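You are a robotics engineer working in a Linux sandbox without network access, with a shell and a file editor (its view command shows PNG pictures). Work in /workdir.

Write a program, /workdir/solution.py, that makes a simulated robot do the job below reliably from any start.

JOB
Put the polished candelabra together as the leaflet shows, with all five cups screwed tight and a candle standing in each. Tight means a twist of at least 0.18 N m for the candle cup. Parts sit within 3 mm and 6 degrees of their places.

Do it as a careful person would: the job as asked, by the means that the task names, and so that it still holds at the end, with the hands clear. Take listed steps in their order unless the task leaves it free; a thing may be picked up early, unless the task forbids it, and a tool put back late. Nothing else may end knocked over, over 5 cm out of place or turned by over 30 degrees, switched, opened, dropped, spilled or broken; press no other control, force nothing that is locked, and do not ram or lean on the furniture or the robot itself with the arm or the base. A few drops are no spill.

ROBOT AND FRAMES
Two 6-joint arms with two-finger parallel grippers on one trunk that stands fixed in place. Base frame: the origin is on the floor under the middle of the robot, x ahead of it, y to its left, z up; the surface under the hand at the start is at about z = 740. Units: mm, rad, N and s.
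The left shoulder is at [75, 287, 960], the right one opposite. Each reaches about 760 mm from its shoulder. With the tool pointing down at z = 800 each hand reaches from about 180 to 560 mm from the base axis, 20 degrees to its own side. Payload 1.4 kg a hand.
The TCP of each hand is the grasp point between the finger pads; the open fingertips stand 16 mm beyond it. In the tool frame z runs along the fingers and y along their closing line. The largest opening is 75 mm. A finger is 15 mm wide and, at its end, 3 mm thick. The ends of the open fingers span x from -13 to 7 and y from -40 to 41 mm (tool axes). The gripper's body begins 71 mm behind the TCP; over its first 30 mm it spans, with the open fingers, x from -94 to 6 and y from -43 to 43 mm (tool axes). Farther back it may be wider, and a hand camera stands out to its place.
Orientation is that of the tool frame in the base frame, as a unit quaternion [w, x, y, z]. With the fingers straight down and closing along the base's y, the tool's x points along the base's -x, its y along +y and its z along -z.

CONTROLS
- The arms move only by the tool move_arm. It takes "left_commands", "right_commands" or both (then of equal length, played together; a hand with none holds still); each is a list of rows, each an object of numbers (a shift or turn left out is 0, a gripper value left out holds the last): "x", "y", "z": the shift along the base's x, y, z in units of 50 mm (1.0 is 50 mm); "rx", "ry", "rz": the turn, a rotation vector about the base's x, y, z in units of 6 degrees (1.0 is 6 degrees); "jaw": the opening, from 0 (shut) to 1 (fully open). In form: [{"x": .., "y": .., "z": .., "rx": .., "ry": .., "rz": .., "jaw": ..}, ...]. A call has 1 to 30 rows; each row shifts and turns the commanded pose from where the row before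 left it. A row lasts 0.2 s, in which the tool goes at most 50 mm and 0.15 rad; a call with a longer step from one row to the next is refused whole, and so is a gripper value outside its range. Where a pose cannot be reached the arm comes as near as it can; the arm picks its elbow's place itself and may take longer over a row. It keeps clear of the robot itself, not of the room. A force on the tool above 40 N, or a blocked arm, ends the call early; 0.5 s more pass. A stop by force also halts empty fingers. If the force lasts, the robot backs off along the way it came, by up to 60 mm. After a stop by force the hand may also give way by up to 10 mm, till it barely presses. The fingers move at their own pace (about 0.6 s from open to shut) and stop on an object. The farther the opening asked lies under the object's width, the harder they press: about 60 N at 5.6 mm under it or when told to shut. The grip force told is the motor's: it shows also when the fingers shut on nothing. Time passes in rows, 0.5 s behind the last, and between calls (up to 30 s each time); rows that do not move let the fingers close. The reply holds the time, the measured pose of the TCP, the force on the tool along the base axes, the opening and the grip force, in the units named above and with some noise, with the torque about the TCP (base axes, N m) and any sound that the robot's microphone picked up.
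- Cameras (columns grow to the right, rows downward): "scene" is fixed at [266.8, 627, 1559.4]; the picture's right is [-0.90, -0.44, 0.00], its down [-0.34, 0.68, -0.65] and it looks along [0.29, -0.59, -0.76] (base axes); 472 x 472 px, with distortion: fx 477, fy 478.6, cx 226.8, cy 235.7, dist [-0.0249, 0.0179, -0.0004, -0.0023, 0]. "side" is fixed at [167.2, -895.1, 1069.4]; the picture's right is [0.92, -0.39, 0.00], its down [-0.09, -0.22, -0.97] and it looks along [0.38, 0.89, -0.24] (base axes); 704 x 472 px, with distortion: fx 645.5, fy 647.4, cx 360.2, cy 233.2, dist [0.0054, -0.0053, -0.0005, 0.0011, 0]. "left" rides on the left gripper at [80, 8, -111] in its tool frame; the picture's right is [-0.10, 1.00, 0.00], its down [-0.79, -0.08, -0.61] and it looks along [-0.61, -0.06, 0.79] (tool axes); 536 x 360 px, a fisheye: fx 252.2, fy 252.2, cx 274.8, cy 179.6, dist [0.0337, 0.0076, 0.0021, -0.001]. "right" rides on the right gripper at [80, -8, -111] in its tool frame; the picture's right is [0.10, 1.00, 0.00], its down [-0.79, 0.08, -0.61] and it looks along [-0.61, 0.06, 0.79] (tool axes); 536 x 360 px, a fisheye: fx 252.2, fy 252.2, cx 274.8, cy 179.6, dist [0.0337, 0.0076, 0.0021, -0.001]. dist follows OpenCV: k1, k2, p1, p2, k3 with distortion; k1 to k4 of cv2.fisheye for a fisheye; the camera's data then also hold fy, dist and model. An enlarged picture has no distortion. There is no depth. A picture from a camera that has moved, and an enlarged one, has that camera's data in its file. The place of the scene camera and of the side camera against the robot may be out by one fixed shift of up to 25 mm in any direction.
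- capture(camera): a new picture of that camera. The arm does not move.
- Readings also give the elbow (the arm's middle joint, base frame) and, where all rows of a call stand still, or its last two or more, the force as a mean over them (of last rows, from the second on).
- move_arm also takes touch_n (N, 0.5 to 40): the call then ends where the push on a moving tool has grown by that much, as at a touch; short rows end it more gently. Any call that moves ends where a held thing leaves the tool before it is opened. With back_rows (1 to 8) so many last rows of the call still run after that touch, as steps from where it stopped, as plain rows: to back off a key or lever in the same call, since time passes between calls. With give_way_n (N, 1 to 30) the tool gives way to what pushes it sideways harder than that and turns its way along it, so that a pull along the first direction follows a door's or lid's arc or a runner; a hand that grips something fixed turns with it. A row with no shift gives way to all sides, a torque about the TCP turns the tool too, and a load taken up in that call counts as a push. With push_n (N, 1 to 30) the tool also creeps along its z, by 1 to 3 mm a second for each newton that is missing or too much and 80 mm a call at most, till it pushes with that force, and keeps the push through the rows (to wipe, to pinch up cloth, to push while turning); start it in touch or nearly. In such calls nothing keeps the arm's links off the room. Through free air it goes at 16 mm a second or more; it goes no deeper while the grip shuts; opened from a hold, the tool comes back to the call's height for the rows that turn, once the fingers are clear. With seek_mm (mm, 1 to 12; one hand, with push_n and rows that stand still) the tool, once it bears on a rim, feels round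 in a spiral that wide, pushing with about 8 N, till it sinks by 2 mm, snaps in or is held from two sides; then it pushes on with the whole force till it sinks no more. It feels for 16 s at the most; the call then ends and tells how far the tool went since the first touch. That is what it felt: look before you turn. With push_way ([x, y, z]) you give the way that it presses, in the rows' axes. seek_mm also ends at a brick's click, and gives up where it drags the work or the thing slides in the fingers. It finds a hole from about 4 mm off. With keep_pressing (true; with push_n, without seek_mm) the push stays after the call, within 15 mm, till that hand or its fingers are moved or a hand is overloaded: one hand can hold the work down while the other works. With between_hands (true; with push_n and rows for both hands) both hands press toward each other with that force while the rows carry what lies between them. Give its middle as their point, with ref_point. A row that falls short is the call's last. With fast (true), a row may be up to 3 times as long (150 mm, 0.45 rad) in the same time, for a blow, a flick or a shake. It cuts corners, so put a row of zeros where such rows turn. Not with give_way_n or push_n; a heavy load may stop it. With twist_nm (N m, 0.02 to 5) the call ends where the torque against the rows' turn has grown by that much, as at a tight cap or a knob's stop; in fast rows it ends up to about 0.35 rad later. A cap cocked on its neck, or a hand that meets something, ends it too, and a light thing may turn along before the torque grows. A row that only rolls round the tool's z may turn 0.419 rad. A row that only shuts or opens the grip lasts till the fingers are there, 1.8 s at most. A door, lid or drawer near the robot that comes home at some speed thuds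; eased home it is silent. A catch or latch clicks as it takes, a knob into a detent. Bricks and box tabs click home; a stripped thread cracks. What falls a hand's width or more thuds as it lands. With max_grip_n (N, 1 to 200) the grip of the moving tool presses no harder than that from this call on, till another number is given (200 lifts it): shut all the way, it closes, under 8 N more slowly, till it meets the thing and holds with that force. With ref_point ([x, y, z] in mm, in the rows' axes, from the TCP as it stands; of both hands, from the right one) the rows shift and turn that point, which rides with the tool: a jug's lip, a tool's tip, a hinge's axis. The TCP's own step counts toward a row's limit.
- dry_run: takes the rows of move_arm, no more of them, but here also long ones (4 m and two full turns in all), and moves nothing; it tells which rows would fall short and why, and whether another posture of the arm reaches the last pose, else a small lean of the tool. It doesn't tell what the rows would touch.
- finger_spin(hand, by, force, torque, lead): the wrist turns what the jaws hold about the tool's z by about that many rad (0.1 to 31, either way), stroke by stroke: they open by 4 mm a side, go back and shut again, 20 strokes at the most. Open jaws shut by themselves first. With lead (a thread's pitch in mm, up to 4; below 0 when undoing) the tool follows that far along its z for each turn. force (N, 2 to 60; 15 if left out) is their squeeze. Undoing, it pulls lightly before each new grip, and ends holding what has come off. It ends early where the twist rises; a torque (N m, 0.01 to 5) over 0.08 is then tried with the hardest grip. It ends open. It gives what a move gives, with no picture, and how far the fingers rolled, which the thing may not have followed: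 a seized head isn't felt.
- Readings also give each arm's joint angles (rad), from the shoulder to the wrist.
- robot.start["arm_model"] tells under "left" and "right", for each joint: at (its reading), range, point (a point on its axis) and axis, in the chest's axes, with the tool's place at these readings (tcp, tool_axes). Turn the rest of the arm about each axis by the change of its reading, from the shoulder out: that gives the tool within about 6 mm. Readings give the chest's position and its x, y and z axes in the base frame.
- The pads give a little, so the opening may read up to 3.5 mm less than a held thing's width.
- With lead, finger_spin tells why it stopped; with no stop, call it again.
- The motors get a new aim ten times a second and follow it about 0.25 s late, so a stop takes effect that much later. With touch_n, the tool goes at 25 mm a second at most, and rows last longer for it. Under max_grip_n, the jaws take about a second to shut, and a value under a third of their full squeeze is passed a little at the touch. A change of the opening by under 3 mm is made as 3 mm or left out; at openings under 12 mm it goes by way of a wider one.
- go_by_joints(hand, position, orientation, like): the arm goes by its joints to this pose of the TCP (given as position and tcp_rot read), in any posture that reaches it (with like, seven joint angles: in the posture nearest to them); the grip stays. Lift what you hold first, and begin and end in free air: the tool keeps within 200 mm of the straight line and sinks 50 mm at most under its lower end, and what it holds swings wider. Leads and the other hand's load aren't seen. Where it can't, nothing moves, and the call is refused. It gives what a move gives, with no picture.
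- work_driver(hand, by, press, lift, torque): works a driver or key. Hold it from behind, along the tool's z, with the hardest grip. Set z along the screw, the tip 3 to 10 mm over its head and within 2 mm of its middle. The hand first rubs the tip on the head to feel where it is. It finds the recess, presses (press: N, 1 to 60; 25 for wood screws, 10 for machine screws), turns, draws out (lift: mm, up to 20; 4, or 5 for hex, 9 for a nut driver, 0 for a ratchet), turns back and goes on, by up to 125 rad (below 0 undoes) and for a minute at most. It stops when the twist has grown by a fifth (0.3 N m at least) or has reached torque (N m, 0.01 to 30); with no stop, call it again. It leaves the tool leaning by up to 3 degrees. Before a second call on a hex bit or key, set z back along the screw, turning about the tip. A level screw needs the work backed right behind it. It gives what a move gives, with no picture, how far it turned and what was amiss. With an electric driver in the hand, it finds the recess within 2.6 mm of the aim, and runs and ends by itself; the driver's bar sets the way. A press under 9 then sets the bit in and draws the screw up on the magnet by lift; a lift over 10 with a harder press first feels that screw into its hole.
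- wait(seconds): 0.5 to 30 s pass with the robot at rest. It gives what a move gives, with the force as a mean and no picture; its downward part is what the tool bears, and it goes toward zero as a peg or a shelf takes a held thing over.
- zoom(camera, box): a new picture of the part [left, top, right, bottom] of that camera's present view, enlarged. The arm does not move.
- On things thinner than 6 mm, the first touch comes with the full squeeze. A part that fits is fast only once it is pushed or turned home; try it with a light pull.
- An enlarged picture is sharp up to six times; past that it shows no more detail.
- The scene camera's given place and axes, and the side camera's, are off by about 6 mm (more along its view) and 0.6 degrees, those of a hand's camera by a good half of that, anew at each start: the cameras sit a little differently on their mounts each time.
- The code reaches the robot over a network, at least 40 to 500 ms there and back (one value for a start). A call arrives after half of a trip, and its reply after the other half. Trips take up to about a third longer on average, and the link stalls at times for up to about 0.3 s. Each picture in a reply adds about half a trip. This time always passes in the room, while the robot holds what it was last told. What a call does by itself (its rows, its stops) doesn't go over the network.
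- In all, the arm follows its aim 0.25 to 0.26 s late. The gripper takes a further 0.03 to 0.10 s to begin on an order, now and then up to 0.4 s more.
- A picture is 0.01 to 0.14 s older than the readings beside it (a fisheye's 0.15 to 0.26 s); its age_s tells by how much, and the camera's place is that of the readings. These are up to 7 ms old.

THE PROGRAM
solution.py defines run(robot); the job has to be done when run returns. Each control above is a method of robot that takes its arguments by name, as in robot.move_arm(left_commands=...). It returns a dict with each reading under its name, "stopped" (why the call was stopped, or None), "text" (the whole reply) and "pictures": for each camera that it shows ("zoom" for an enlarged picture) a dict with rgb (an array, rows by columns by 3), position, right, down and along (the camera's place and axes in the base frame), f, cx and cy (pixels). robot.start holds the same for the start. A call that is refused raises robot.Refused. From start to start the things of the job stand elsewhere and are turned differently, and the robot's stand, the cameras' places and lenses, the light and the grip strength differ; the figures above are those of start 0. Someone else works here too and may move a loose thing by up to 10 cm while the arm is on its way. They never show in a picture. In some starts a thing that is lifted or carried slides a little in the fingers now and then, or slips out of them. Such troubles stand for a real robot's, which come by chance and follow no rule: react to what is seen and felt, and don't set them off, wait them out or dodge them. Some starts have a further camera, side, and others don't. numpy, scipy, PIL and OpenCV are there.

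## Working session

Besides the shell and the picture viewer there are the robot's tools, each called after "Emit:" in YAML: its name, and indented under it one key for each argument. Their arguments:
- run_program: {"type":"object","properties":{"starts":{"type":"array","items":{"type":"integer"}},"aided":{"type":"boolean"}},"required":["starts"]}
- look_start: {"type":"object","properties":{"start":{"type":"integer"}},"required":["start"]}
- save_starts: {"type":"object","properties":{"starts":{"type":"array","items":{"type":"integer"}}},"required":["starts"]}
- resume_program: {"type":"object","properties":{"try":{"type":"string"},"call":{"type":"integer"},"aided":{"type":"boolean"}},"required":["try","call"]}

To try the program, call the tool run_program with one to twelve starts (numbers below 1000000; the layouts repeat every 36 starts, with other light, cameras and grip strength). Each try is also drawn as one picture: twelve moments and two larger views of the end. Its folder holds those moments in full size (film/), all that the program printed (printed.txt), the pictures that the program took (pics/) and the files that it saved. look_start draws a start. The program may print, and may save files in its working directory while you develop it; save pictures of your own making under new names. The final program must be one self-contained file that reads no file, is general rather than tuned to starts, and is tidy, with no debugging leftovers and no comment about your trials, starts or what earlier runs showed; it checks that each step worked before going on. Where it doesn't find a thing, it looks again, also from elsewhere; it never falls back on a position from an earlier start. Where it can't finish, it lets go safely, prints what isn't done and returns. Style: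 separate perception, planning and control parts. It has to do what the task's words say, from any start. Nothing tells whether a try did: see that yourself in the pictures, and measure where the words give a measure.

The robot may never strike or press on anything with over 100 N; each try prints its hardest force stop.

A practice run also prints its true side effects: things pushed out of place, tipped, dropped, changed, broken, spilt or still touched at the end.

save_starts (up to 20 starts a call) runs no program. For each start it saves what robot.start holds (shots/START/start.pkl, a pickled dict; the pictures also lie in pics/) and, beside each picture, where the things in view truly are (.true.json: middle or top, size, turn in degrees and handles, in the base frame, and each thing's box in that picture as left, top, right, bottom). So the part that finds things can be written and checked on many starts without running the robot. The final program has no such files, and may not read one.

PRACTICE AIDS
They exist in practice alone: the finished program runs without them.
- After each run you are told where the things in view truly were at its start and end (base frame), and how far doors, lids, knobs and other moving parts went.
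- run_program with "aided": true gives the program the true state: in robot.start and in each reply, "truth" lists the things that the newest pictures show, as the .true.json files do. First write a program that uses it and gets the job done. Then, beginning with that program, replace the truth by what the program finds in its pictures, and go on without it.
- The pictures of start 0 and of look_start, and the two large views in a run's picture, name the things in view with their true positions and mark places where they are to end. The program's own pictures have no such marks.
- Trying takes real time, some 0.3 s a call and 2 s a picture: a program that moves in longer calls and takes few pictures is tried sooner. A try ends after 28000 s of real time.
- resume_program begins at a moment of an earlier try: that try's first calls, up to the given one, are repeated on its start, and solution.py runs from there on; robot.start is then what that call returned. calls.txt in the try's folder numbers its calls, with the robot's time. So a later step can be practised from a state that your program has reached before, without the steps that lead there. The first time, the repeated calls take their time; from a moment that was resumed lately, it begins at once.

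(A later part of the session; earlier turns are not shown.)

```bash
cd /workdir && sed -n 330,644p dev/src/c_perception.py
```

```text
    def __init__(self, belief, chain, read, joints):
        self.belief, self.chain, self.parent = belief, chain, None
        self.errors = np.zeros(len(self.SIGMA) + 6)
        self.index = belief.add(self, np.r_[self.SIGMA, self.REST])
        self.read, self.joints, self.true = read, joints, None

    def update(self, read, joints):
        step = twist_between(self.read, read)
        keep = np.exp(-(np.linalg.norm(step[:3]) + 150 * np.linalg.norm(step[3:])) / 200)
        self.errors[-6:] *= keep
        self.belief.fade(self.index[-6:], keep, self.REST * np.sqrt(1 - keep ** 2))
        self.read, self.joints, self.true = read, joints, None

    def sag_arms(self, joints):
        T, points, axes = self.chain.links(joints)
        outward = np.cross(axes[1], UP)
        return np.array([(points[4] - points[1]) @ outward / 300,
                         (points[4] - points[2]) @ outward / 300,
                         (T[:3, 3] - points[3]) @ outward / 100])

    def true_of(self, read, joints):
        e = self.errors
        bent = joints + e[:6] + np.r_[0, e[11:14] * self.sag_arms(joints), 0, 0]
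        T = self.chain.links(bent)[0] @ inverse(self.chain.links(joints)[0]) @ read
        T = shifted(turned_about(T, self.chain.root, np.r_[e[9:11], 0]), e[6:9])
        return twisted(T, e[-6:])

    def read_for(self, true, joints=None):
        """The reading, and the joints, at which the hand truly has this pose."""
        read = twisted(true, twist_between(self.world(), self.read))
        joints = self.joints if joints is None else joints
        for _ in range(3):
            joints = self.chain.solve(read, joints)[0]
            read = twisted(read, twist_between(self.true_of(read, joints), true))
        return read, joints

    def world(self):
        if self.true is None:
            self.true = self.true_of(self.read, self.joints)
        return self.true

    def at(self):
        return self.world()[:3, 3]

    def jacobian(self, point):
        by_joints = self.chain.jacobian(self.joints + self.errors[:6])[1]
        by_footing = lever(self.at() - self.chain.root)[:, :5]
        own = np.c_[by_joints, by_footing, by_joints[:, 1:4] * self.sag_arms(self.joints),
                    np.eye(6)]
        J = np.zeros((6, len(self.belief.cov)))
        J[:, self.index] = lever(point - self.at()) @ own
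        return J

    def nudge(self, errors):
        self.errors += errors
        self.true = None


class Fit:
    """Lays the outlines of some things on the edges of one picture.

    The unknowns y are independent and of unit variance; spread @ y gives each thing's twist
    against the camera.
    """

    def __init__(self, belief, camera, view, things, screens):
        self.view, self.things, self.screens = view, things, screens
        view.pose = camera.world()
        self.poses = [thing.world() for thing in things]
        self.random = np.random.default_rng(0)
        relative = np.vstack([t.jacobian(t.at()) - camera.jacobian(t.at()) for t in things])
        cov = relative @ belief.cov @ relative.T + block_diag(*map(self.shape_error, things))
        size = np.tile([1, 1, 1, 50, 50, 50], len(things))
        values, vectors = np.linalg.eigh(cov * size * size[:, None])
        vectors, values = vectors[:, values > 1e-4], values[values > 1e-4]
        self.spread = vectors * np.sqrt(values) / size[:, None]
        self.gain = belief.cov @ relative.T @ (vectors / np.sqrt(values) * size[:, None])
        self.y, self.cov = np.zeros(len(values)), np.eye(len(values))
        self.scores, self.counts = np.zeros(len(things)), np.zeros(len(things))
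        self.score = 0.0

    def shape_error(self, thing):
        """What slightly wrong sizes and blurred edges may do to a thing's apparent pose."""
        line = thing.centre() - self.view.pose[:3, 3]
        pixel = 1 / self.view.scale_at(thing.centre())
        depth = (0.03 + 0.15 * pixel) / thing.shape.radius
        return block_diag(np.eye(3) * (0.03 + 0.1 * pixel) ** 2 + np.outer(line, line) * depth ** 2,
                          np.eye(3) * (1.5 * depth) ** 2)

    def moved(self, y):
        return [twisted(T, t) for T, t in zip(self.poses, (self.spread @ y).reshape(-1, 6))]

    def outlines(self, y):
        """Visible outline points: pixels, normals, pixels per unknown, and the thing of each."""
        view, eye = self.view, self.view.pose[:3, 3]
        placed = [(thing.shape, T) for thing, T in zip(self.things, self.moved(y))]
        points, tangents, owners = [], [], []
        for k, (shape, T) in enumerate(placed):
            step = max(0.6, 4 / view.scale_at(to_world(T, shape.centre)))
            p, t = shape.outline(to_local(T, eye), step)
            points.append(to_world(T, p))
            tangents.append(t @ T[:3, :3].T)
            owners.append(np.full(len(p), k))
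        points, tangents, owners = np.vstack(points), np.vstack(tangents), np.concatenate(owners)
        seen = np.flatnonzero(view.shows(view.project(points)))
        for shape, T in placed + self.screens:
            if len(seen):
                seen = seen[~shape.hides(to_local(T, points[seen]), to_local(T, eye))]
        seen = seen[::len(seen) // 1200 + 1]
        points, tangents, owners = points[seen], tangents[seen], owners[seen]
        motion = view.motion(points)
        normals = unit(np.einsum("nij,nj->ni", motion, tangents))[:, ::-1] * [1, -1]
        arms = points - np.array([T[:3, 3] for _, T in placed])[owners]
        motion = np.concatenate([motion, np.cross(arms[:, None], motion)], 2)
        motion = motion @ self.spread.reshape(len(placed), 6, -1)[owners]
        return view.project(points), normals, motion, owners

    def first_guesses(self):
        """Where the whole outline may lie; searched in the picture if that is very unsure."""
        pixels, normals, motion, _ = self.outlines(self.y)
        if len(pixels) < 15:
            return []
        whole = motion.mean(0)
        reach = 3 * np.linalg.norm(whole, 2)
        if reach < 12:
            return [(self.y, self.cov)]
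        size = np.linalg.det(np.cov(pixels.T)) ** 0.25
        shrink = int(np.clip(round(min(reach / 12, size / 14)), 1, 5))
        gain = whole.T @ np.linalg.inv(whole @ whole.T + np.eye(2) * (1.5 * shrink) ** 2)
        return [(gain @ shift, self.cov - gain @ whole)
                for shift in self.view.best_shifts(pixels, normals, min(reach, 250), shrink)]

    def refine(self, y, doubt):
        """One round: find the edges near the outline, then the unknowns that most agree with."""
        pixels, normals, motion, owners = self.outlines(y)
        if len(pixels) < 15:
            return None
        J = np.einsum("ni,nij->nj", normals, motion)
        reach = np.clip(2.5 * np.percentile(np.sqrt(((J @ doubt) * J).sum(1)), 85), 4, 30)
        offsets, strengths = self.view.edges_along(pixels, normals, reach)
        fine = max(0.7, reach / 14)
        coarse = max(fine, reach / 5)
        weight = min(0.2, 50 / len(J))

        def agreement(steps, width):
            return strengths * np.exp(-0.5 * ((offsets - (steps @ J.T)[..., None]) / width) ** 2)

        draws = self.random.normal(size=(500, len(y))) * self.random.uniform(0.3, 1.2, (500, 1))
        draws = draws @ np.linalg.cholesky(doubt + 1e-10 * np.eye(len(y))).T
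        grid = np.arange(-reach - 4 * coarse, reach + 4 * coarse, coarse / 2)
        table = (strengths[:, None]
                 * np.exp(-0.5 * ((grid[:, None] - offsets[:, None]) / coarse) ** 2)).max(2)
        cells = np.clip(np.round((draws @ J.T - grid[0]) / (coarse / 2)), 0, len(grid) - 1)
        rank = np.argsort(-table[np.arange(len(J)), cells.astype(int)].sum(1))
        steps = np.vstack([np.zeros(len(y)), draws[rank[:9]]])
        for width in np.r_[np.geomspace(coarse, fine, 6), fine, fine]:
            shares = agreement(steps, width)
            shares *= weight / width ** 2 / (shares.sum(2, keepdims=True) + 0.15)
            info = J.T @ (shares.sum(2)[..., None] * J) + np.eye(len(y))
            steps = np.linalg.solve(info, ((shares * offsets).sum(2) @ J - y)[..., None])[..., 0]
        hits = agreement(steps, 1.3 * fine).max(2)
        k = np.argmax(3 * weight * hits.sum(1) - 0.5 * ((y + steps) ** 2).sum(1))
        return y + steps[k], np.linalg.inv(info[k]), hits[k], owners

    def solve(self, guesses=None):
        for y, doubt in self.first_guesses() if guesses is None else guesses:
            for widen in (25, 9, 4):
                result = self.refine(y, doubt)
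                if result is None:
                    break
                y, cov, hits, owners = result
                doubt = np.linalg.inv(np.linalg.inv(cov) / widen + np.eye(len(y)))
            if result is not None and hits.mean() > self.score:
                self.y, self.cov, self.score = y, cov, hits.mean()
                self.counts = np.bincount(owners, minlength=len(self.things))
                self.scores = (np.bincount(owners, hits, len(self.things))
                               / np.maximum(self.counts, 1))
        return self

    def solve_near(self, within):
        """Solve, searching only about so many mm round the present estimate."""
        size = np.tile([1, 1, 1, 50, 50, 50], len(self.things))[:, None]
        moved = np.abs(self.spread * size).max(0)
        return self.solve([(self.y, np.diag(np.minimum(1, within / moved) ** 2))])

    def largest_shift(self):
        return np.abs((self.spread @ self.y).reshape(-1, 6) * [1, 1, 1, 100, 100, 100]).max()

    def commit(self, belief):
        belief.correct(self.gain @ self.y)
        belief.cov -= self.gain @ (np.eye(len(self.y)) - self.cov) @ self.gain.T
        belief.cov = (belief.cov + belief.cov.T) / 2


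class Camera(Frame):
    def __init__(self, belief, name, picture, tool=None):
        self.name, self.lens = name, View(picture)
        if tool:
            local, sigma = inverse(tool.read) @ self.lens.pose, [3.5] * 3 + [0.007] * 3
        else:
            local, sigma = self.lens.pose, [14] * 3 + [0.012] * 3
        super().__init__(belief, tool, local, sigma)

    def box_around(self, points, margin):
        """The square of this camera's picture that holds the points, or None if it misses them."""
        self.lens.pose = self.world()
        pixels = self.lens.project(points)
        pixels = pixels[self.lens.shows(pixels)]
        if len(pixels) < 0.3 * len(points):
            return None
        middle = (pixels.min(0) + pixels.max(0)) / 2
        half = np.ptp(pixels, axis=0).max() / 2 + margin * self.lens.scale_at(points.mean(0))
        half = np.clip(half, 42, self.lens.size.min() / 2 - 1)
        middle = np.clip(middle, half, self.lens.size - half)
        return [int(v) for v in np.r_[middle - half, middle + half]]


class Scene:
    """What is known of the room, and the means to look at it."""

    GOOD, SURE = 0.38, 0.5

    def __init__(self, link, belief, hands):
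        self.link, self.belief, self.hands = link, belief, hands
        self.cameras = {name: Camera(belief, name, picture,
                                     hands[name].frame if name in hands else None)
                        for name, picture in link.start["pictures"].items()}
        self.fixed = [camera for name, camera in self.cameras.items() if name not in hands]
        self.things = []

    def add(self, kind, parent, local, sigma):
        self.things.append(Thing(self.belief, kind, parent, local, sigma))
        return self.things[-1]

    def remove(self, thing):
        family = self.family(thing)
        self.things = [t for t in self.things if t not in family]

    def family(self, root):
        """A thing and all that rests on it."""
        return [root] + [t for child in self.things if child.parent is root
                         for t in self.family(child)]

    def screens(self, camera, but):
        """All that may stand between a camera and what it looks at."""
        screens = [(t.shape, t.world()) for t in self.things if t not in but]
        for name, hand in self.hands.items():
            if hand.fingers not in but:
                screens += hand.shapes(with_camera=name != camera.name)
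        return screens

    def picture(self, camera, points=None, margin=5.0):
        """A new picture: enlarged round the points if there are any. None if they are not in view."""
        if points is None:
            return View(self.link.call("capture", camera=camera.name)["pictures"][camera.name])
        region = camera.box_around(points, margin)
        if region is None:
            return None
        return View(self.link.call("zoom", camera=camera.name, box=region)["pictures"]["zoom"])

    def fit(self, camera, view, things):
        return Fit(self.belief, camera, view, things, self.screens(camera, things))

    def accept(self, camera, fit):
        """Take a fit into the estimate. After a big change it is done again from there."""
        if fit.largest_shift() > 4:
            self.belief.correct(fit.gain @ fit.y)
            fit = self.fit(camera, fit.view, fit.things).solve_near(1.5)
        fit.commit(self.belief)
        return fit

    def observe(self, camera, view, things):
        """Fit things to a picture and learn from it. Gives the fit, or None if they aren't there."""
        if view is None:
            return None
        fit = self.fit(camera, view, things).solve()
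        return self.accept(camera, fit) if fit.score > self.GOOD else None

    def doubt(self, a, b, point):
        """Covariance of the twist of one frame against another, about a point."""
        J = a.jacobian(point) - b.jacobian(point)
        return J @ self.belief.cov @ J.T

    def look(self, camera, things, points=None):
        """Zoom in on things, or on some points of them, and fit them."""
        if points is None:
            points = np.vstack([thing.cloud() for thing in things])
        margin = 3 + 2.5 * max(np.sqrt(np.linalg.eigvalsh(
            self.doubt(thing, camera, points.mean(0))[:3, :3])[-1]) for thing in things[:3])
        return self.observe(camera, self.picture(camera, points, margin), things)

    def search(self, camera, view, but, low, high):
        view.pose = camera.world()
        return Search(view, self.screens(camera, but), low, high)

    def identify(self, camera, thing, candidates):
        """Look closely at each pose proposed for a thing; take the best, if it is there at all."""
        before = thing.parent, thing.local
        sigma = sigmas(40, 0.02, 0.0002, 0.2 * (thing.kind in ("cross", "tray")))
        best = (self.SURE, None, None)
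        for worth, T in candidates:
            thing.attach(None, T, sigma)
            view = self.picture(camera, thing.cloud(), 12) if worth > 0.7 * candidates[0][0] else None
            if view is not None:
                score = self.fit(camera, view, self.family(thing)).solve_near(2.5).score
                best = max(best, (score, T, view), key=lambda entry: entry[0])
        if best[1] is None:
            thing.attach(*before, sigma)
            return False
        thing.attach(None, best[1], sigma)
        self.accept(camera, self.fit(camera, best[2], self.family(thing)).solve_near(2.5))
        return True
```

```bash
cd /workdir && cat dev/src/d_planning.py dev/src/e_control.py
```

```text
# ======================================================================================
# Planning: reach, clearance, grasps and paths
# ======================================================================================

MOVING_JOINTS = [0, 1, 3, 4, 5, 6]
STAND_FRONT, STAND_TOP = 152.0, 857.0
FINGERTIP = 16.0


class Chain:
    """The kinematics of one arm."""

    def __init__(self, start, side):
        model, chest = start["arm_model"][side], np.array(start["chest position"])
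        self.zero = np.array(model["at"])[MOVING_JOINTS]
        self.limits = np.array(model["range"])[MOVING_JOINTS]
        self.points = np.array(model["point"])[MOVING_JOINTS] + chest
        self.axes = unit(np.array(model["axis"])[MOVING_JOINTS])
        self.skews = np.array([skew(axis) for axis in self.axes])
        axes = Rotation.from_matrix(np.array(model["tool_axes"]).T).as_matrix()
        self.tool = pose(axes, np.array(model["tcp"]) + chest)
        self.root = self.points[0]

    def links(self, joints):
        """The tool's pose, and a point and the direction of each joint's axis."""
        angles = (joints - self.zero)[:, None, None]
        turns = np.eye(3) + np.sin(angles) * self.skews + (1 - np.cos(angles)) * (self.skews @ self.skews)
        R, t = np.eye(3), np.zeros(3)
        points, axes = np.empty((6, 3)), np.empty((6, 3))
        for k in range(6):
            points[k], axes[k] = R @ self.points[k] + t, R @ self.axes[k]
            R = R @ turns[k]
            t = points[k] - R @ self.points[k]
        return pose(R, t) @ self.tool, points, axes

    def jacobian(self, joints):
        T, points, axes = self.links(joints)
        return T, np.vstack([np.cross(axes, T[:3, 3] - points).T, axes.T])

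    def solve(self, goal, joints):
        """The joints for a pose, found from those given, and by how much they miss it."""
        size = np.array([1, 1, 1, 200, 200, 200])
        for _ in range(16):
            T, J = self.jacobian(joints)
            miss, J = twist_between(T, goal) * size, J * size[:, None]
            if np.linalg.norm(miss) < 0.02:
                break
            step = np.linalg.solve(J.T @ J + 9 * np.eye(6), J.T @ miss)
            joints = joints + step * min(1, 0.6 / np.abs(step).max())
            joints[2] = max(joints[2], 0.25)
        joints = np.r_[joints[:5], wrap(joints[5])]
        return joints, np.linalg.norm(miss)

    def ease(self, joints):
        """How far, in rad, the arm is from a joint's end or from being stretched out."""
        return min((joints - self.limits[:, 0]).min(), (self.limits[:, 1] - joints).min(),
                   (joints[2] - 0.4) / 2)

    def bearing(self, point):
        return heading(point - self.root)

    def blend(self, A, B, share):
        """A pose part way from A to B; the tool turns the way round that the wrist can."""
        a, b = (self.bearing(T[:3, 3]) + wrap(tool_yaw(T) - self.bearing(T[:3, 3])) for T in (A, B))
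        lean = turn_vector(turn((a - b) * UP) @ B[:3, :3] @ A[:3, :3].T)
        return pose(turn(share * (b - a) * UP) @ turn(share * lean) @ A[:3, :3],
                    A[:3, 3] + share * (B[:3, 3] - A[:3, 3]))

    def between(self, A, B, step):
        """Poses after A, up to and with B."""
        yaws = [wrap(tool_yaw(T) - self.bearing(T[:3, 3])) for T in (A, B)]
        twist = twist_between(A, B)
        angle = max(abs(yaws[1] - yaws[0]), np.linalg.norm(twist[3:]))
        count = int(max(np.linalg.norm(twist[:3]), 120 * angle) / step) + 1
        return [self.blend(A, B, (k + 1) / count) for k in range(count)]


def reach(hand, poses):
    """The least ease of an arm over some true poses; negative if one is out of reach."""
    frame, least = hand.frame, np.inf
    joints, read, true = frame.joints, frame.read, frame.world()
    for T in poses:
        for _ in range(2):
            read = twisted(T, twist_between(true, read))
            joints, miss = frame.chain.solve(read, joints)
            if miss > 1:
                return -1.0
            true = frame.true_of(read, joints)
        least = min(least, frame.chain.ease(joints))
        if least < 0:
            break
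    return least


class Obstacles:
    """The surfaces of some things, the table and the robot's stand, to keep clear of."""

    def __init__(self, things):
        self.points = np.vstack([thing.cloud() for thing in things] + [np.zeros((1, 3))])
        self.tree = cKDTree(self.points)

    @staticmethod
    def room(points):
        stand = np.maximum(points[:, 0] - STAND_FRONT, points[:, 2] - STAND_TOP)
        return min(points[:, 2].min() - TABLE, stand.min())

    def to_points(self, points):
        return min(self.room(points), self.tree.query(points, distance_upper_bound=40)[0].min())

    def to_hand(self, T, width, tips=True):
        """Distance from a gripper. Without tips, the fingers' ends may come down to the table."""
        blocks = [(block, 0) for block in PALM_BLOCKS + CAMERA_BLOCKS]
        blocks += [(block, side * width / 2) for side in (1, -1) for block in FINGER_BLOCKS[side]]
        corners = np.vstack([block.cloud + [0, y, 0] for block, y in blocks])
        least = self.room(to_world(T, corners if tips else corners[corners[:, 2] < 0]))
        local = to_local(T, self.points)
        local = local[(np.abs(local - [5, 0, -110]) < [135, 90, 155]).all(1)]
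        if len(local):
            least = min(least, min(block.distance(local - [0, y, 0]).min() for block, y in blocks))
        return least


def route(hand, goal, obstacles, margin=14.0):
    """Poses that take a hand, and what it holds, to a goal: the shortest clear way of a few."""
    chain, start, width = hand.frame.chain, hand.pose(), hand.value("width")
    load = hand.held and to_local(start, hand.held.cloud()[::3])

    def room(T):
        gap = obstacles.to_hand(T, width)
        return min(gap, obstacles.to_points(to_world(T, load))) if hand.held else gap

    ends = [(T[:3, 3], room(T) - 1.5) for T in (start, goal)]
    low = min(start[2, 3], goal[2, 3])
    ways = [[start, goal]]
    for shares in ((0, 1), (0, 0.6), (0.4, 1), (0.3, 0.7)):
        for height in low + np.arange(0, 241, 20):
            for aside in (0, -60, -120, 60):
                vias = [chain.blend(start, goal, share) for share in shares]
                ways.append([start] + [
                    shifted(T, max(0, height - T[2, 3]) * UP
                            + (0 < share < 1) * aside * flat(chain.bearing(T[:3, 3])))
                    for T, share in zip(vias, shares)] + [goal])
    ways.sort(key=lambda way: np.linalg.norm(np.diff([T[:3, 3] for T in way], axis=0), axis=1).sum())
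    for least in (margin, margin / 3):
        for way in ways:
            legs = [leg for leg in zip(way, way[1:]) if not np.allclose(*leg)]
            poses = [T for A, B in legs for T in chain.between(A, B, 15)]
            if (all(room(T) > min([least] + [gap + 0.15 * np.linalg.norm(T[:3, 3] - end)
                                             for end, gap in ends]) for T in poses[1::2] + poses[::2])
                    and reach(hand, way[1:-1]) > 0.02 and reach(hand, poses[::3]) > 0.01):
                return [T for A, B in legs for T in chain.between(A, B, 30)]
    return None


class Grip:
    """How one kind of thing is taken.

    tip: where on its axis the fingers end; pitches: the tool's leans that suit it, the best
    first; width, force: of the hold; lift: how far up it is free of what it stands in.
    """

    def __init__(self, tip, pitches, width, force, lift, hover):
        self.tip, self.pitches = tip, np.array(pitches) * DEG
        self.width, self.force, self.lift, self.hover = width, force, lift, hover
        self.opening = min(FULL_OPEN, width + 16)

    def tool(self, origin, yaw, pitch):
        R = tool_axes(yaw, pitch)
        return pose(R, origin + self.tip * UP - FINGERTIP * R[:, 2])


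GRIPS = {
    "foot": Grip(98, (25, 35, 45, 55), 8, 60, 8, 65),
    "collar": Grip(3, (-13,), 36, 25, 15, 35),
    "baluster": Grip(6, (-12,), 41, 30, 15, 50),
    "cross": Grip(27, (15, 25, 35, 45), 29, 50, 15, 35),
    "sleeve": Grip(8, (0, 15, 30), 24, 20, 15, 42),
    "pan": Grip(0, (20, 30, 40), 49, 15, 16, 30),
    "cup": Grip(16, (15, 25), 30, 25, 15, 35),
    "candle": Grip(52, (25, 35, 45), 21, 12, 22, 50),
}
WRIST_YAWS = np.arange(-105, 106, 10) * DEG


def best_yaw(hand, grip, origin, pitch, rise, obstacles, yaws=None):
    """The yaw at which a hand best goes up and down over a place, and how good that is."""
    bearing = hand.frame.chain.bearing(origin)
    options = []
    for yaw in bearing + WRIST_YAWS if yaws is None else yaws:
        poses = [grip.tool(origin + height * UP, yaw, pitch) for height in (0, rise / 2, rise)]
        gap = min(obstacles.to_hand(T, grip.opening, tips=False) for T in poses)
        if gap > 1.5:
            options.append((min(gap, 14) / 14 - 0.15 * abs(wrap(yaw - bearing)), yaw, poses))
    best = (-np.inf, None)
    for worth, yaw, poses in sorted(options, key=lambda option: -option[0]):
        if worth > best[0]:
            ease = reach(hand, poses[::-2])
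            worth -= 4 * max(0, 0.2 - ease)
            if ease > 0.03 and worth > best[0]:
                best = (worth, yaw)
    return best


def plan_transfer(hand, thing, obstacles, target, rise, target_obstacles, yaw_pairs=None):
    """The pitch and the two yaws with which a hand best takes a thing and sets it on a target."""
    grip, best = GRIPS[thing.kind], (-np.inf, None)
    for rank, pitch in enumerate(grip.pitches):
        take = best_yaw(hand, grip, thing.at(), pitch, grip.hover, obstacles, yaw_pairs)
        put = best_yaw(hand, grip, target, pitch, rise, target_obstacles) if take[1] is not None else take
        worth = min(take[0], put[0]) - 0.15 * rank
        if worth > best[0]:
            best = (worth, (pitch, take[1], put[1]))
        if best[0] > 0.75 - 0.15 * rank:
            break
    return best


def work_spot(things, roots):
    """A free place on the table that both hands reach with their fingers down."""
    grid = np.mgrid[250:360:5.0, -120:160:5.0].reshape(2, -1).T
    berth = {"collar": 90, "baluster": 100, "sleeve": 130, "cross": 200, "cup": 150, "pan": 150,
             "candle": 150}
    margins = [np.linalg.norm(grid - t.at()[:2], axis=1) - berth[t.kind]
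               for t in things if t.kind in berth]
    margins += [412 - np.linalg.norm(grid - root[:2], axis=1) for root in roots]
    margins.append(2 * (grid[:, 0] - 255))
    return np.r_[grid[np.min(margins, axis=0).argmax()], TABLE]


# ======================================================================================
# Control: the link to the robot and the hands' moves
# ======================================================================================

class Trouble(Exception):
    """A step did not work."""


class Link:
    """Passes calls to the robot and hands each new reading to the hands."""

    def __init__(self, robot):
        self.robot, self.start, self.reading = robot, robot.start, robot.start
        self.hands = []

    def call(self, name, **arguments):
        reply = getattr(self.robot, name)(**arguments)
        if "left_position" in reply:
            self.reading = reply
            for hand in self.hands:
                hand.frame.update(*hand.readings())
        return reply


class Hand:
    def __init__(self, link, belief, side):
        self.link, self.side = link, side
        self.frame = ToolFrame(belief, Chain(link.start, side), *self.readings())
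        self.fingers = Thing(belief, "fingers", self.frame, pose(),
                             [0.5, 0.15, 0.8, 0.004, 0.004, 0.002], OPEN_FINGERS)
        self.held = None
        link.hands.append(self)

    def value(self, name):
        return self.link.reading[f"{self.side}_{name}"]

    def readings(self):
        w, x, y, z = self.value("tcp_rot")
        return (pose(Rotation.from_quat([x, y, z, w]).as_matrix(), self.value("position")),
                np.array(self.value("joint angles"))[MOVING_JOINTS])

    def pose(self):
        return self.frame.world()

    def shapes(self, with_camera=True):
        T, half = self.pose(), self.value("width") / 2
        shapes = [(FINGER_SHAPES[side], shifted(T, side * half * T[:3, 1])) for side in (1, -1)]
        return shapes + [(PALM_SHAPE, T)] + [(CAMERA_SHAPE, T)] * with_camera

    def send(self, twists, jaw=None, **options):
        """Play twists, one to a row. Gives the reason if the call was stopped."""
        rows = [dict(zip(("x", "y", "z", "rx", "ry", "rz"),
                         map(float, np.r_[t[:3] / 50, t[3:] / (6 * DEG)]))) for t in twists]
        if jaw is not None:
            rows[0]["jaw"] = float(np.clip(jaw / FULL_OPEN, 0, 1))
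        for k in range(0, len(rows), 30):
            reply = self.link.call("move_arm", **{f"{self.side}_commands": rows[k:k + 30]},
                                   **options)
            if reply["stopped"]:
                return reply["stopped"]
        return None

    def move(self, *goals, step=35.0, jaw=None, **options):
        """Go through true poses on straight lines, by at most step mm a row."""
        twists, here = [], self.frame.read
        joints = self.frame.joints
        for goal in goals:
            read, joints = self.frame.read_for(goal, joints)
            twist = twist_between(here, read)
            count = int(max(np.linalg.norm(twist[:3]), 250 * np.linalg.norm(twist[3:])) / step) + 1
            twists += [twist / count] * count
            here = read
        if len(twists) > 1:
            twists = ([twists[0] * 0.35, twists[0] * 0.65] + twists[1:-1]
                      + [twists[-1] * 0.65, twists[-1] * 0.35])
        return self.send(twists, jaw, **options)

    def settle(self, goal, within=0.4, tries=5):
        """Correct what the joints' friction leaves. Gives the remaining miss in mm."""
        for attempt in range(tries + 1):
            miss = twist_between(self.pose(), goal)
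            size = max(np.linalg.norm(miss[:2]), abs(miss[2]) / 2, 40 * np.linalg.norm(miss[3:]))
            if size < within or attempt == tries:
                return size
            self.move(goal)

    def open(self, width=FULL_OPEN):
        self.send([np.zeros(6)], jaw=width)

    def grip(self, force):
        self.send([np.zeros(6)], jaw=0, max_grip_n=force)
        return self.value("width")

    def carrying(self, point, axis, yaw):
        """The tool's pose, with this yaw, that has the held thing at a point and along an axis."""
        T = self.held.world()
        R = turn_onto(T[:3, 2], axis)
        R = turn(wrap(yaw - tool_yaw(pose(R) @ self.pose())) * axis) @ R
        return pose(R @ T[:3, :3], point) @ inverse(T) @ self.pose()
```

```bash
cd /workdir && cat dev/src/f_job.py dev/harness.py dev/devjob.py dev/ov.py dev/build.py
```

```text
# ======================================================================================
# The job
# ======================================================================================

ON_TABLE = sigmas(0.0, 0.02, 0.0002)
STACK = {"collar": 22.0, "baluster": 42.0, "cross": 84.0 - HUB_BOTTOM, "sleeve": 106.0}
STACK_TOP = 140.0
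TABLE_AREA = ((170, -650), (780, 520))
# Places to look at the table from, for the left hand: x, y, z, and yaw and pitch in degrees.
VIEWPOINTS = [(310, 250, 950, 0, 25), (320, 170, 950, -50, 15), (330, 330, 935, 25, 10)]


class Job:
    def __init__(self, robot):
        self.link, self.belief = Link(robot), Belief()
        self.hands = {side: Hand(self.link, self.belief, side) for side in ("left", "right")}
        self.scene = Scene(self.link, self.belief, self.hands)
        self.parts = {}

    def obstacles(self, *but):
        return Obstacles([t for t in self.scene.things if t not in but])

    def travel(self, hand, goal, jaw=None):
        way = route(hand, goal, self.obstacles(hand.held))
        if way is None:
            raise Trouble("no clear way")
        stop = hand.move(*way, jaw=jaw)
        if stop:
            raise Trouble(stop)

    def look(self, hand, things, points=None):
        return self.scene.look(self.scene.cameras[hand.side], things, points)

    def park(self, hand):
        side = 1 if hand.side == "left" else -1
        self.travel(hand, pose(tool_axes(0, 0), (250, 420 * side, 950)))

    def viewpoints(self, hand):
        """Move a hand to one place after another to look at the table from."""
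        side = 1 if hand.side == "left" else -1
        for x, y, z, yaw, pitch in VIEWPOINTS:
            self.travel(hand, pose(tool_axes(side * yaw * DEG, pitch * DEG), (x, side * y, z)))
            yield self.scene.cameras[hand.side]

    def survey(self):
        """Find all things. Seeing them from several places also tells how each arm is off."""
        scene = self.scene
        wanted = {"right": ["tray"], "left": ["foot", "cross", "baluster", "collar", "sleeve"]}
        for side, kinds in wanted.items():
            hand = self.hands[side]
            self.look(hand, [hand.fingers])
            for camera in self.viewpoints(hand):
                self.discover(camera, kinds)
            self.park(hand)
        for camera in scene.fixed:
            self.discover(camera, wanted["right"] + wanted["left"])
        missing = [kind for kinds in wanted.values() for kind in kinds if kind not in self.parts]
        if missing:
            raise Trouble(f"cannot find {missing}")

    def discover(self, camera, kinds):
        """Fit the known things to a new picture, and search it for the kinds still missing."""
        scene, view = self.scene, self.scene.picture(camera)
        if scene.things:
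            scene.observe(camera, view, list(scene.things))
        for kind in kinds:
            if kind in self.parts:
                scene.look(camera, scene.family(self.parts[kind]))
                continue
            search = scene.search(camera, view, [], *TABLE_AREA)
            thing = scene.add(kind, None, pose(), ON_TABLE)
            if kind == "tray":
                for row, (y, z) in TRAY_ROWS.items():
                    for x in TRAY_COLUMNS:
                        scene.add(row, thing, pose(at=(x, y, z)), sigmas(0.4, 0.05, 0.004))
            if scene.identify(camera, thing, search.tray() if kind == "tray" else search.standing(kind)):
                self.parts[kind] = thing
            else:
                scene.remove(thing)

    def find_again(self, hand, thing):
        """Search for a thing that is not where it was: nearby first, then from other places."""
        scene, centre = self.scene, thing.at()[:2]

        def cameras():
            for camera in [scene.cameras[hand.side]] + scene.fixed:
                yield camera, (centre - 150, centre + 150)
            for camera in self.viewpoints(hand):
                yield camera, TABLE_AREA
            self.park(hand)
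            for camera in scene.fixed:
                yield camera, TABLE_AREA

        for camera, area in cameras():
            search = scene.search(camera, scene.picture(camera), [thing], *area)
            if scene.identify(camera, thing, search.standing(thing.kind)):
                return
        raise Trouble(f"cannot find the {thing.kind}")

    def approach(self, hand, thing, plan):
        """Bring a hand over a thing and see it there. plan() gives the pitch and the yaws."""
        grip = GRIPS[thing.kind]
        for _ in range(4):
            pitch, yaw, put_yaw = plan()
            print(thing.kind, hand.side, np.degrees([pitch, yaw, put_yaw]))
            self.travel(hand, grip.tool(thing.at() + grip.hover * UP, yaw, pitch), jaw=FULL_OPEN)
            thing.loosen(sigmas(1, 0, 0))
            fit = self.look(hand, [thing])
            if fit and fit.score > Scene.SURE:
                return pitch, yaw, put_yaw
            self.find_again(hand, thing)
        raise Trouble(f"cannot get at the {thing.kind}")

    def take(self, hand, thing, pitch, yaw):
        grip = GRIPS[thing.kind]
        hand.settle(grip.tool(thing.at() + grip.hover * UP, yaw, pitch), within=1.5)
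        hand.open(grip.opening)
        hand.move(grip.tool(thing.at() + 4 * UP, yaw, pitch), step=15)
        self.look(hand, [thing])
        print("settle", hand.settle(grip.tool(thing.at(), yaw, pitch), within=0.6))
        width = hand.grip(grip.force)
        thing.hand_over(hand.fingers)
        print("width", width, hand.value("grip_force"), "in hand", thing.local[:3, 3])
        hand.held = thing
        thing.set_offset(1, 0.0, 0.15)
        thing.loosen([0.4, 0.1, 0.3, 0.008, 0.015, 0.01])
        top = shifted(hand.pose(), grip.lift * UP)
        hand.move(top, step=10)
        hand.settle(top, within=2, tries=2)
        self.look_at_held(hand)

    def look_at_held(self, hand):
        thing = hand.held
        for size in (0.3, 3):
            thing.loosen(size * np.array([1, 0.2, 1, 0.01, 0.03, 0.01]))
            fit = self.look(hand, [thing])
            if fit and fit.score > 0.5:
                break
        print("in hand", thing.local[:3, 3], "axis", thing.axis(), "width", hand.value("width"))

    def let_go(self, hand, parent, local, sigma, rise):
        thing, grip = hand.held, GRIPS[hand.held.kind]
        hand.open(grip.opening)
        hand.held = None
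        thing.attach(parent, local, sigma)
        hand.move(shifted(hand.pose(), rise * UP), step=20)

    def fetch_foot(self):
        foot, grip = self.parts["foot"], GRIPS["foot"]
        spot = work_spot(self.scene.things, [h.frame.chain.root for h in self.hands.values()])
        others = self.obstacles(foot)
        plans = {h: plan_transfer(h, foot, others, spot, grip.hover, others) for h in self.hands.values()}
        hand = max(plans, key=lambda h: plans[h][0])
        pitch, yaw, put_yaw = self.approach(hand, foot, lambda: plan_transfer(hand, foot, others, spot, grip.hover, others)[1])
        self.take(hand, foot, pitch, yaw)
        self.travel(hand, hand.carrying(spot + 15 * UP, UP, put_yaw))
        self.look_at_held(hand)
        hand.settle(hand.carrying(spot + 5 * UP, UP, put_yaw), within=1.5)
        hand.send([np.r_[0, 0, -2, 0, 0, 0]] * 6)
        print(foot.at(), hand.value("wrist_force"), hand.value("torque"))
        at = foot.at()
        hand.open(FULL_OPEN)
        hand.held = None
        foot.attach(None, pose(at=np.r_[at[:2], TABLE]), sigmas(3, 0.02, 0.0002))
        hand.move(shifted(hand.pose(), grip.hover * UP), step=20)
        self.look(hand, [foot])
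        if hand.side == "right":
            self.park(hand)

    def thread_on(self, kind):
        hand, thing, foot, grip = self.hands["left"], self.parts[kind], self.parts["foot"], GRIPS[kind]
        bore = HUB_BOTTOM if kind == "cross" else 0
        rise = ROD_TOP - bore - STACK[kind] + 20
        stack = self.scene.family(foot)
        pitch, yaw, put_yaw = self.approach(hand, thing, lambda: plan_transfer(
            hand, thing, self.obstacles(thing), foot.at() + STACK[kind] * UP, rise, self.obstacles(thing, foot),
            heading(thing.world()[:3, 0]) + np.pi / 4 + np.arange(4) * np.pi / 2 if kind == "cross" else None)[1])
        self.take(hand, thing, pitch, yaw)
        over = lambda h: hand.carrying(to_world(foot.world(), (0, 0, h - bore)), UP, put_yaw)
        self.travel(hand, over(ROD_TOP + 20))
        self.look_at_held(hand)
        self.look(hand, stack)
        hand.move(over(ROD_TOP + 4))
        self.look(hand, stack + [thing])
        for camera in self.scene.fixed:
            self.scene.look(camera, [thing, foot], to_world(foot.world(), box((-20, 20), (-20, 20), (110, 190))))
        print("doubt", np.sqrt(np.diag(self.scene.doubt(thing, foot, thing.at())))[:3])
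        print("settle", hand.settle(over(ROD_TOP + 3), within=0.5, tries=8))
        for k in range(9):
            stop = hand.send([np.r_[0, 0, -3, 0, 0, 0]], touch_n=10)
            print(to_local(foot.world(), to_world(thing.world(), (0, 0, bore))), np.degrees(thing.axis()[:2]), hand.value("wrist_force"))
            if stop:
                break
        if to_local(foot.world(), thing.at())[2] + bore > 135:
            raise Trouble("stuck")
        hand.move(over(STACK[kind] + bore + 4), step=5, touch_n=12)
        for k in range(4):
            print(to_local(foot.world(), to_world(thing.world(), (0, 0, bore))), np.degrees(thing.axis()[:2]), hand.value("wrist_force"))
            hand.send([np.r_[0, 0, -2, 0, 0, 0]])
        local = pose(turn(heading(thing.world()[:3, 0]) * UP), STACK[kind] * UP)
        self.let_go(hand, foot, local, sigmas(0.3, 0.3, 0.005, 0.03 * (kind == "cross")), rise)
        foot.loosen(sigmas(0.5, 0, 0))
        self.look(hand, stack + [thing])

    def seats(self):
        """The five places for a pan: the thing that bears each, and where on it."""
        foot, cross = self.parts["foot"], self.parts["cross"]
        arms = [(cross, ARM_RADIUS * flat(k * np.pi / 2) + ARM_SEAT * UP) for k in range(4)]
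        return arms + [(foot, STACK_TOP * UP)]

    def stock(self, kind):
        return [t for t in self.scene.things if t.kind == kind and t.parent is self.parts["tray"]]

    def bring(self, kind, bearer, place, entry):
        hand, grip = self.hands["right"], GRIPS[kind]
        thing = max(self.stock(kind), key=lambda t: -t.at()[1])
        target = lambda h: to_world(bearer.world(), place + h * UP)
        pitch, yaw, put_yaw = self.approach(hand, thing, lambda: plan_transfer(
            hand, thing, self.obstacles(thing), target(0), entry + 20, self.obstacles(thing))[1])
        self.take(hand, thing, pitch, yaw)
        over = lambda h: hand.carrying(target(h), bearer.axis(), put_yaw)
        self.travel(hand, over(entry + 18))
        self.look_at_held(hand)
        stack = self.scene.family(self.parts["foot"])
        self.parts["cross"].loosen(sigmas(0.2, 0.1, 0.005, 0.02))
        self.look(hand, stack)
        hand.move(over(entry + 5))
        near = target(entry) + box((-25, 25), (-25, 25), (-25, 25))
        self.look(hand, stack + [thing], near)
        for camera in self.scene.fixed:
            self.scene.look(camera, [thing] + stack, near)
        print("doubt", np.sqrt(np.diag(self.scene.doubt(thing, bearer, thing.at())))[:3])
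        print("settle", hand.settle(over(entry + 2), within=0.5, tries=8))
        return hand, thing, stack, put_yaw

    def set_pan(self, bearer, place):
        hand, thing, stack, _ = self.bring("pan", bearer, place, 13.5)
        for k in range(6):
            stop = hand.send([np.r_[0, 0, -2.8, 0, 0, 0]], touch_n=10)
            print(to_local(bearer.world(), thing.at()) - place, np.degrees(thing.axis()[:2]), hand.value("wrist_force"))
            if stop:
                break
        self.let_go(hand, bearer, pose(at=place), sigmas(0.4, 0.3, 0.01), 30)
        self.look(hand, [thing] + stack, thing.cloud())
        return thing
"dev only: logging, overlays, checkpoints"
import core, pickle, os, time, cv2, numpy as np
from core import *
from PIL import Image
np.set_printoptions(precision=2,suppress=True,linewidth=200)
import sys
def quiet(): sys.stdout=open('log.txt','w',buffering=1)
S=dict(n=0,truth={},fits=0,draw=True,calls=[])
_call=core.Link.call
def call(self,name,**k):
    r=_call(self,name,**k); S['n']+=1; S['clock']=r.get('clock',S.get('clock'))
    if 'truth' in r:
        S['truth']=r['truth']; old=S.setdefault('seen',{}); held=[h.held.kind for h in self.hands if h.held]
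        for t in r['truth']:
            kd=t['name'].split()[-1]
            if kd in('pan','candle'): continue
            if kd in old and kd not in held and old[kd][1] and np.linalg.norm(np.subtract(t['centre'],old[kd][0]))>4: print(f"   [{S['n']}] TRUTH {kd} moved",old[kd][0],t['centre'],'tilt',t['tilt'])
            old[kd]=(t['centre'],kd not in held)
    S['calls'].append((S['n'],name,k,{a:b for a,b in r.items() if a not in('pictures','text')}))
    if r.get('stopped'): print(f"   [{S['n']}] {name} STOPPED:",r['stopped'])
    extra=[l for l in r.get('text','').split('\n') if name not in('zoom','capture') and not l.startswith(('clock','left_','right_','chest','left joints','right joints','truth','stopped'))]
    if extra: print(f"   [{S['n']}] {name}:",' | '.join(extra)[:400])
    return r
core.Link.call=call
def overlay(fit):
    im=fit.view.rgb.copy()
    for p in fit.outlines(fit.y)[0]: cv2.circle(im,(int(p[0]*16),int(p[1]*16)),9,(0,255,255) if fit.score>core.Scene.GOOD else (255,0,255),-1,cv2.LINE_AA,4)
    return im
_solve=core.Fit.solve
def solve(self,guesses=None):
    t=time.process_time(); r=_solve(self,guesses); S['fits']+=1
    if S.get('verbose',True):
        d=(self.spread@self.y).reshape(-1,6)[0]; kinds=[t.kind for t in self.things]
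        print(f"   [{S['n']}] fit {'+'.join(kinds) if len(kinds)<3 else kinds[0]+'+%d'%(len(kinds)-1)} f={self.view.focal[0]:.0f} score {self.score:.2f} n={int(self.counts.sum())} chi={np.linalg.norm(self.y):.1f} d={d[:3].round(2)} {np.degrees(d[3:]).round(1)}",(self.scores.round(2) if 1<len(kinds)<9 else ''),f'{time.process_time()-t:.1f}s')
        if S['draw']:
            os.makedirs('ov',exist_ok=True); cv2.imwrite(f"ov/{S['n']:04d}_{S['fits']:04d}_{kinds[0]}.jpg",overlay(self)[...,::-1],[cv2.IMWRITE_JPEG_QUALITY,92])
    return r
core.Fit.solve=solve
def truth(kind):
    return [(t['centre'],t['yaw'],t['tilt']) for t in S['truth'] if t['name'].endswith(kind)]
def checkpoint(obj,link,name):
    robot=link.robot; link.robot=None
    pickle.dump((obj,S['n']),open(f'ck_{name}.pkl','wb')); link.robot=robot; print(f"== checkpoint {name} after call {S['n']} clock {S.get('clock')}",flush=True)
def restore(robot,run,name,link=lambda o:o.link):
    obj,n=pickle.load(open(f'/workdir/runs/{run}/ck_{name}.pkl','rb')); link(obj).robot=robot; S['n']=n; return obj
def dump(): pickle.dump(S['calls'],open('calls.pkl','wb'))
"dev: truth-initialised survey"
from harness import *
import prof0
def truth_survey(job):
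    sc=job.scene; W=prof0.world(sorted(job.link.start['truth'],key=lambda t:-t['centre'][1]))
    for k in W: job.parts[k]=sc.add(k,None,shifted(W[k][1],[0,0,-10 if k=='tray' else 0]),sigmas(1,.02,1e-4,.01 if k in('tray','cross') else 0))
    for k,(y,z) in TRAY_ROWS.items():
        job.parts[k]=[sc.add(k,job.parts['tray'],pose(at=(x,y,z)),sigmas(.3,.02,.003)) for x in TRAY_COLUMNS]
    for side,poses in dict(left=[(300,220,950,-10,10),(300,140,960,-60,5),(330,330,930,20,20)],right=[(300,-300,940,10,10),(330,-220,940,60,5),(330,-330,930,-30,20)]).items():
        h=job.hands[side]; cam=sc.cameras[side]
        sc.look(cam,[h.fingers])
        things=sc.family(job.parts['tray']) if side=='right' else [job.parts[k] for k in('foot','cross','collar','baluster','sleeve')]
        for x,y,z,yaw,p in poses:
            job.travel(h,pose(tool_axes(yaw*DEG,p*DEG),(x,y,z)))
            sc.observe(cam,sc.picture(cam),things); sc.look(cam,things)
        job.park(h)
import sys,glob; sys.path.insert(0,'/workdir/dev')
from base import sheet
from PIL import Image,ImageDraw
run=glob.glob(f'/workdir/runs/{sys.argv[1]}*')[0]; a,b=int(sys.argv[2]),int(sys.argv[3]); sc=float(sys.argv[4]) if len(sys.argv)>4 else 0.7
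fs=[f for f in sorted(glob.glob(run+'/ov/*.jpg')) if a<=int(f.split('/')[-1][:4])<=b]
ims=[]
for f in fs[:24]:
    i=Image.open(f); i=i.resize((int(i.width*sc),int(i.height*sc)),Image.LANCZOS); ImageDraw.Draw(i).text((3,3),f.split('/')[-1][:-4],fill=(255,255,0)); ims.append(i)
sheet(ims,min(len(ims),int(1550//ims[0].width)),'/tmp/ov.png')
import glob,sys
src=''.join(open(f).read() for f in sorted(glob.glob('/workdir/dev/src/*.py')))
open('/workdir/dev/core.py','w').write(src.rstrip()+'\n')
if 'final' in sys.argv: open('/workdir/solution.py','w').write(src.rstrip()+'\n')
```

Emit:
resume_program:
  try: "011_start0"
  call: 391
  aided: true

```text
start 0: the program ran to its end; ended at 450 s after 42 calls; force stops 0; side effects: cand cup4 is still touched; picture: runs/012_start0/film.png
truly, at the start (base frame, mm): candelabra foot middle [560.0, 41.0, 816.0], turned -106.0 degrees; brass collar middle [337.0, 119.0, 750.0], turned -128.0 degrees; brass baluster middle [418.0, 253.0, 761.0], turned -80.0 degrees; brass sleeve middle [361.0, 270.0, 757.0], turned -60.0 degrees; brass arm cross middle [573.0, 294.0, 765.0], turned -63.0 degrees; drip pan middle [428.0, -130.0, 762.0], turned -68.0 degrees; red candle middle [498.0, -101.0, 793.0], turned -68.0 degrees; drip pan middle [453.0, -190.0, 762.0], turned -68.0 degrees; red candle middle [522.0, -162.0, 793.0], turned -68.0 degrees; drip pan middle [478.0, -250.0, 762.0], turned -68.0 degrees; red candle middle [547.0, -222.0, 793.0], turned -68.0 degrees; drip pan middle [502.0, -310.0, 762.0], turned -68.0 degrees; red candle middle [572.0, -282.0, 793.0], turned -68.0 degrees; drip pan middle [527.0, -370.0, 762.0], turned -68.0 degrees; red candle middle [597.0, -342.0, 793.0], turned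 -68.0 degrees; candle cup middle [359.0, -158.0, 768.0], turned -68.0 degrees
truly, at the end (base frame, mm): candelabra foot middle [282.0, 3.0, 816.0], turned -135.0 degrees; brass collar middle [282.0, 2.0, 772.0], turned -57.0 degrees; brass baluster middle [281.0, 3.0, 803.0], turned 15.0 degrees; brass sleeve middle [282.0, 3.0, 863.0], turned -109.0 degrees; brass arm cross middle [281.0, 3.0, 830.0], turned -95.0 degrees; drip pan middle [282.0, 3.0, 885.0], turned -88.0 degrees; red candle middle [498.0, -101.0, 793.0], turned -68.0 degrees; drip pan middle [275.0, -83.0, 847.0], turned -89.0 degrees; red candle middle [522.0, -161.0, 793.0], turned -68.0 degrees; drip pan middle [197.0, 10.0, 847.0], turned -119.0 degrees; red candle middle [547.0, -222.0, 793.0], turned -68.0 degrees; drip pan middle [289.0, 88.0, 846.0], turned -78.0 degrees; red candle middle [572.0, -282.0, 793.0], turned -68.0 degrees; drip pan middle [365.0, -5.0, 846.0], turned 36.0 degrees; red candle middle [597.0, -342.0, 793.0], turned -68.0 degrees; candle cup middle [359.0, -158.0, 768.0], turned -68.0 degrees
```

```bash
cd /workdir && cat runs/012*/log.txt; ls runs/012*/ runs/012*/pics | head -60
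```

```text
cup right [15.    0.33 48.87]
   [393] fit cup f=1477 score 0.67 n=525 chi=1.1 d=[-0.46 -0.87  0.39] [-0.1  0.1 -0. ]  0.1s
   [397] fit cup f=1535 score 0.75 n=515 chi=4.9 d=[ 0.46  1.32 -0.37] [ 0.  -0.1  0. ]  0.1s
settle 0.5109929775001991
width 27.2 23.2 in hand [ 4.01  0.47 30.21]
   [401] fit cup f=1453 score 0.80 n=374 chi=2.4 d=[0.29 0.02 1.11] [ 0.2  0.  -0. ]  0.1s
in hand [ 3.37  0.02 29.34] axis [ 0.   -0.01  1.  ] width 27.2
   [403] fit cup f=1473 score 0.73 n=374 chi=0.4 d=[-0.08 -0.11  0.12] [ 0.  0. -0.]  0.0s
in hand [ 3.44  0.01 29.23] axis [ 0.01 -0.    1.  ] width 27.2
   [404] fit foot+9 f=182 score 0.73 n=798 chi=1.9 d=[-0.91 -0.12 -0.21] [-0.  0.  0.]  0.1s
   [406] fit foot+10 f=846 score 0.77 n=839 chi=3.7 d=[-0.4   0.34 -0.63] [-0. -0. -0.]  0.2s
   [407] fit cup+10 f=2661 score 0.66 n=728 chi=2.7 d=[0.09 0.26 0.23] [-0.1  0.  -0. ]  0.2s
   [408] fit cup+10 f=3649 score 0.59 n=799 chi=2.5 d=[ 0.12 -0.02 -0.17] [ 0.1 -0.1  0. ]  0.2s
doubt [0.11 0.13 0.14]
settle 0.8176414268325987
== checkpoint over after call 416 clock 433.1
down [-0.99 -0.48 11.28] [0.35 0.06] yaw 49 [3.1, 2.7, -0.4] [-0.04, 0.04, -0.02] 27.2
down [-0.55 -0.81 10.6 ] [0.35 0.06] yaw 49 [0.8, 1.2, 0.0] [-0.05, 0.01, -0.01] 27.2
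down [-0.56 -0.07 10.17] [0.25 0.01] yaw 49 [1.0, 1.4, 1.2] [0.01, 0.03, 0.0] 27.2
down [-0.29 -0.09  8.56] [ 0.15 -0.03] yaw 49 [-1.1, -1.3, -0.7] [0.02, 0.01, 0.0] 27.2
down [-0.51 -0.1   7.67] [ 0.12 -0.04] yaw 49 [1.2, 0.6, 0.7] [0.0, 0.03, 0.0] 27.2
down [-0.15 -0.28  7.05] [ 0.14 -0.03] yaw 49 [0.9, 1.3, 0.2] [-0.05, 0.05, 0.0] 27.2
down [-0.71 -0.06  6.35] [ 0.12 -0.04] yaw 49 [0.5, -0.6, 2.1] [-0.05, 0.05, -0.01] 27.2
== checkpoint on after call 423 clock 438.6
turn [-0.49 -0.15  4.37] [0.08 0.01] yaw 35 [0.7, 0.2, 0.3] [0.04, 0.03, 0.07] 27.0
turn [-0.46 -0.32  4.51] [ 0.18 -0.12] yaw 21 [-3.9, -4.0, -2.6] [0.1, -0.06, 0.05] 27.0
turn [-0.23 -0.56  4.4 ] [ 0.31 -0.15] yaw 6 [-2.7, -3.2, -1.7] [0.1, -0.03, 0.08] 27.0
turn [-0.94 -0.01  4.46] [ 0.06 -0.05] yaw -8 [-2.0, -3.6, -2.7] [0.14, -0.08, 0.04] 27.0
turn [-0.95  0.21  3.92] [-0.21 -0.26] yaw -22 [-1.6, -4.3, -1.4] [0.03, 0.08, 0.09] 27.0
turn [-0.82 -0.01  3.63] [-0.2 -0.1] yaw -37 [-1.2, -3.7, -0.1] [0.06, 0.02, 0.09] 27.0
turn [-0.5  -0.01  3.68] [-0.36  0.06] yaw -51 [2.9, 1.3, 0.9] [0.01, 0.12, 0.12] 27.0
turn [ 0.31 -1.25  3.51] [-0.05  0.39] yaw -65 [-4.0, -4.2, -1.7] [0.08, -0.08, 0.07] 27.0
runs/012_start0/:
calls.pkl
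calls.txt
ck_on.pkl
ck_over.pkl
film
film.png
log.txt
ov
pics
printed.txt
solution.py

runs/012_start0/pics:
432_zoom.json
432_zoom.png
434_zoom.json
434_zoom.png
438_zoom.json
438_zoom.png
443_zoom.json
443_zoom.png
445_zoom.json
445_zoom.png
446_zoom.json
446_zoom.png
448_zoom.json
448_zoom.png
449_zoom.json
449_zoom.png
450_zoom.json
450_zoom.png
475_zoom.json
475_zoom.png
476_zoom.json
476_zoom.png
```

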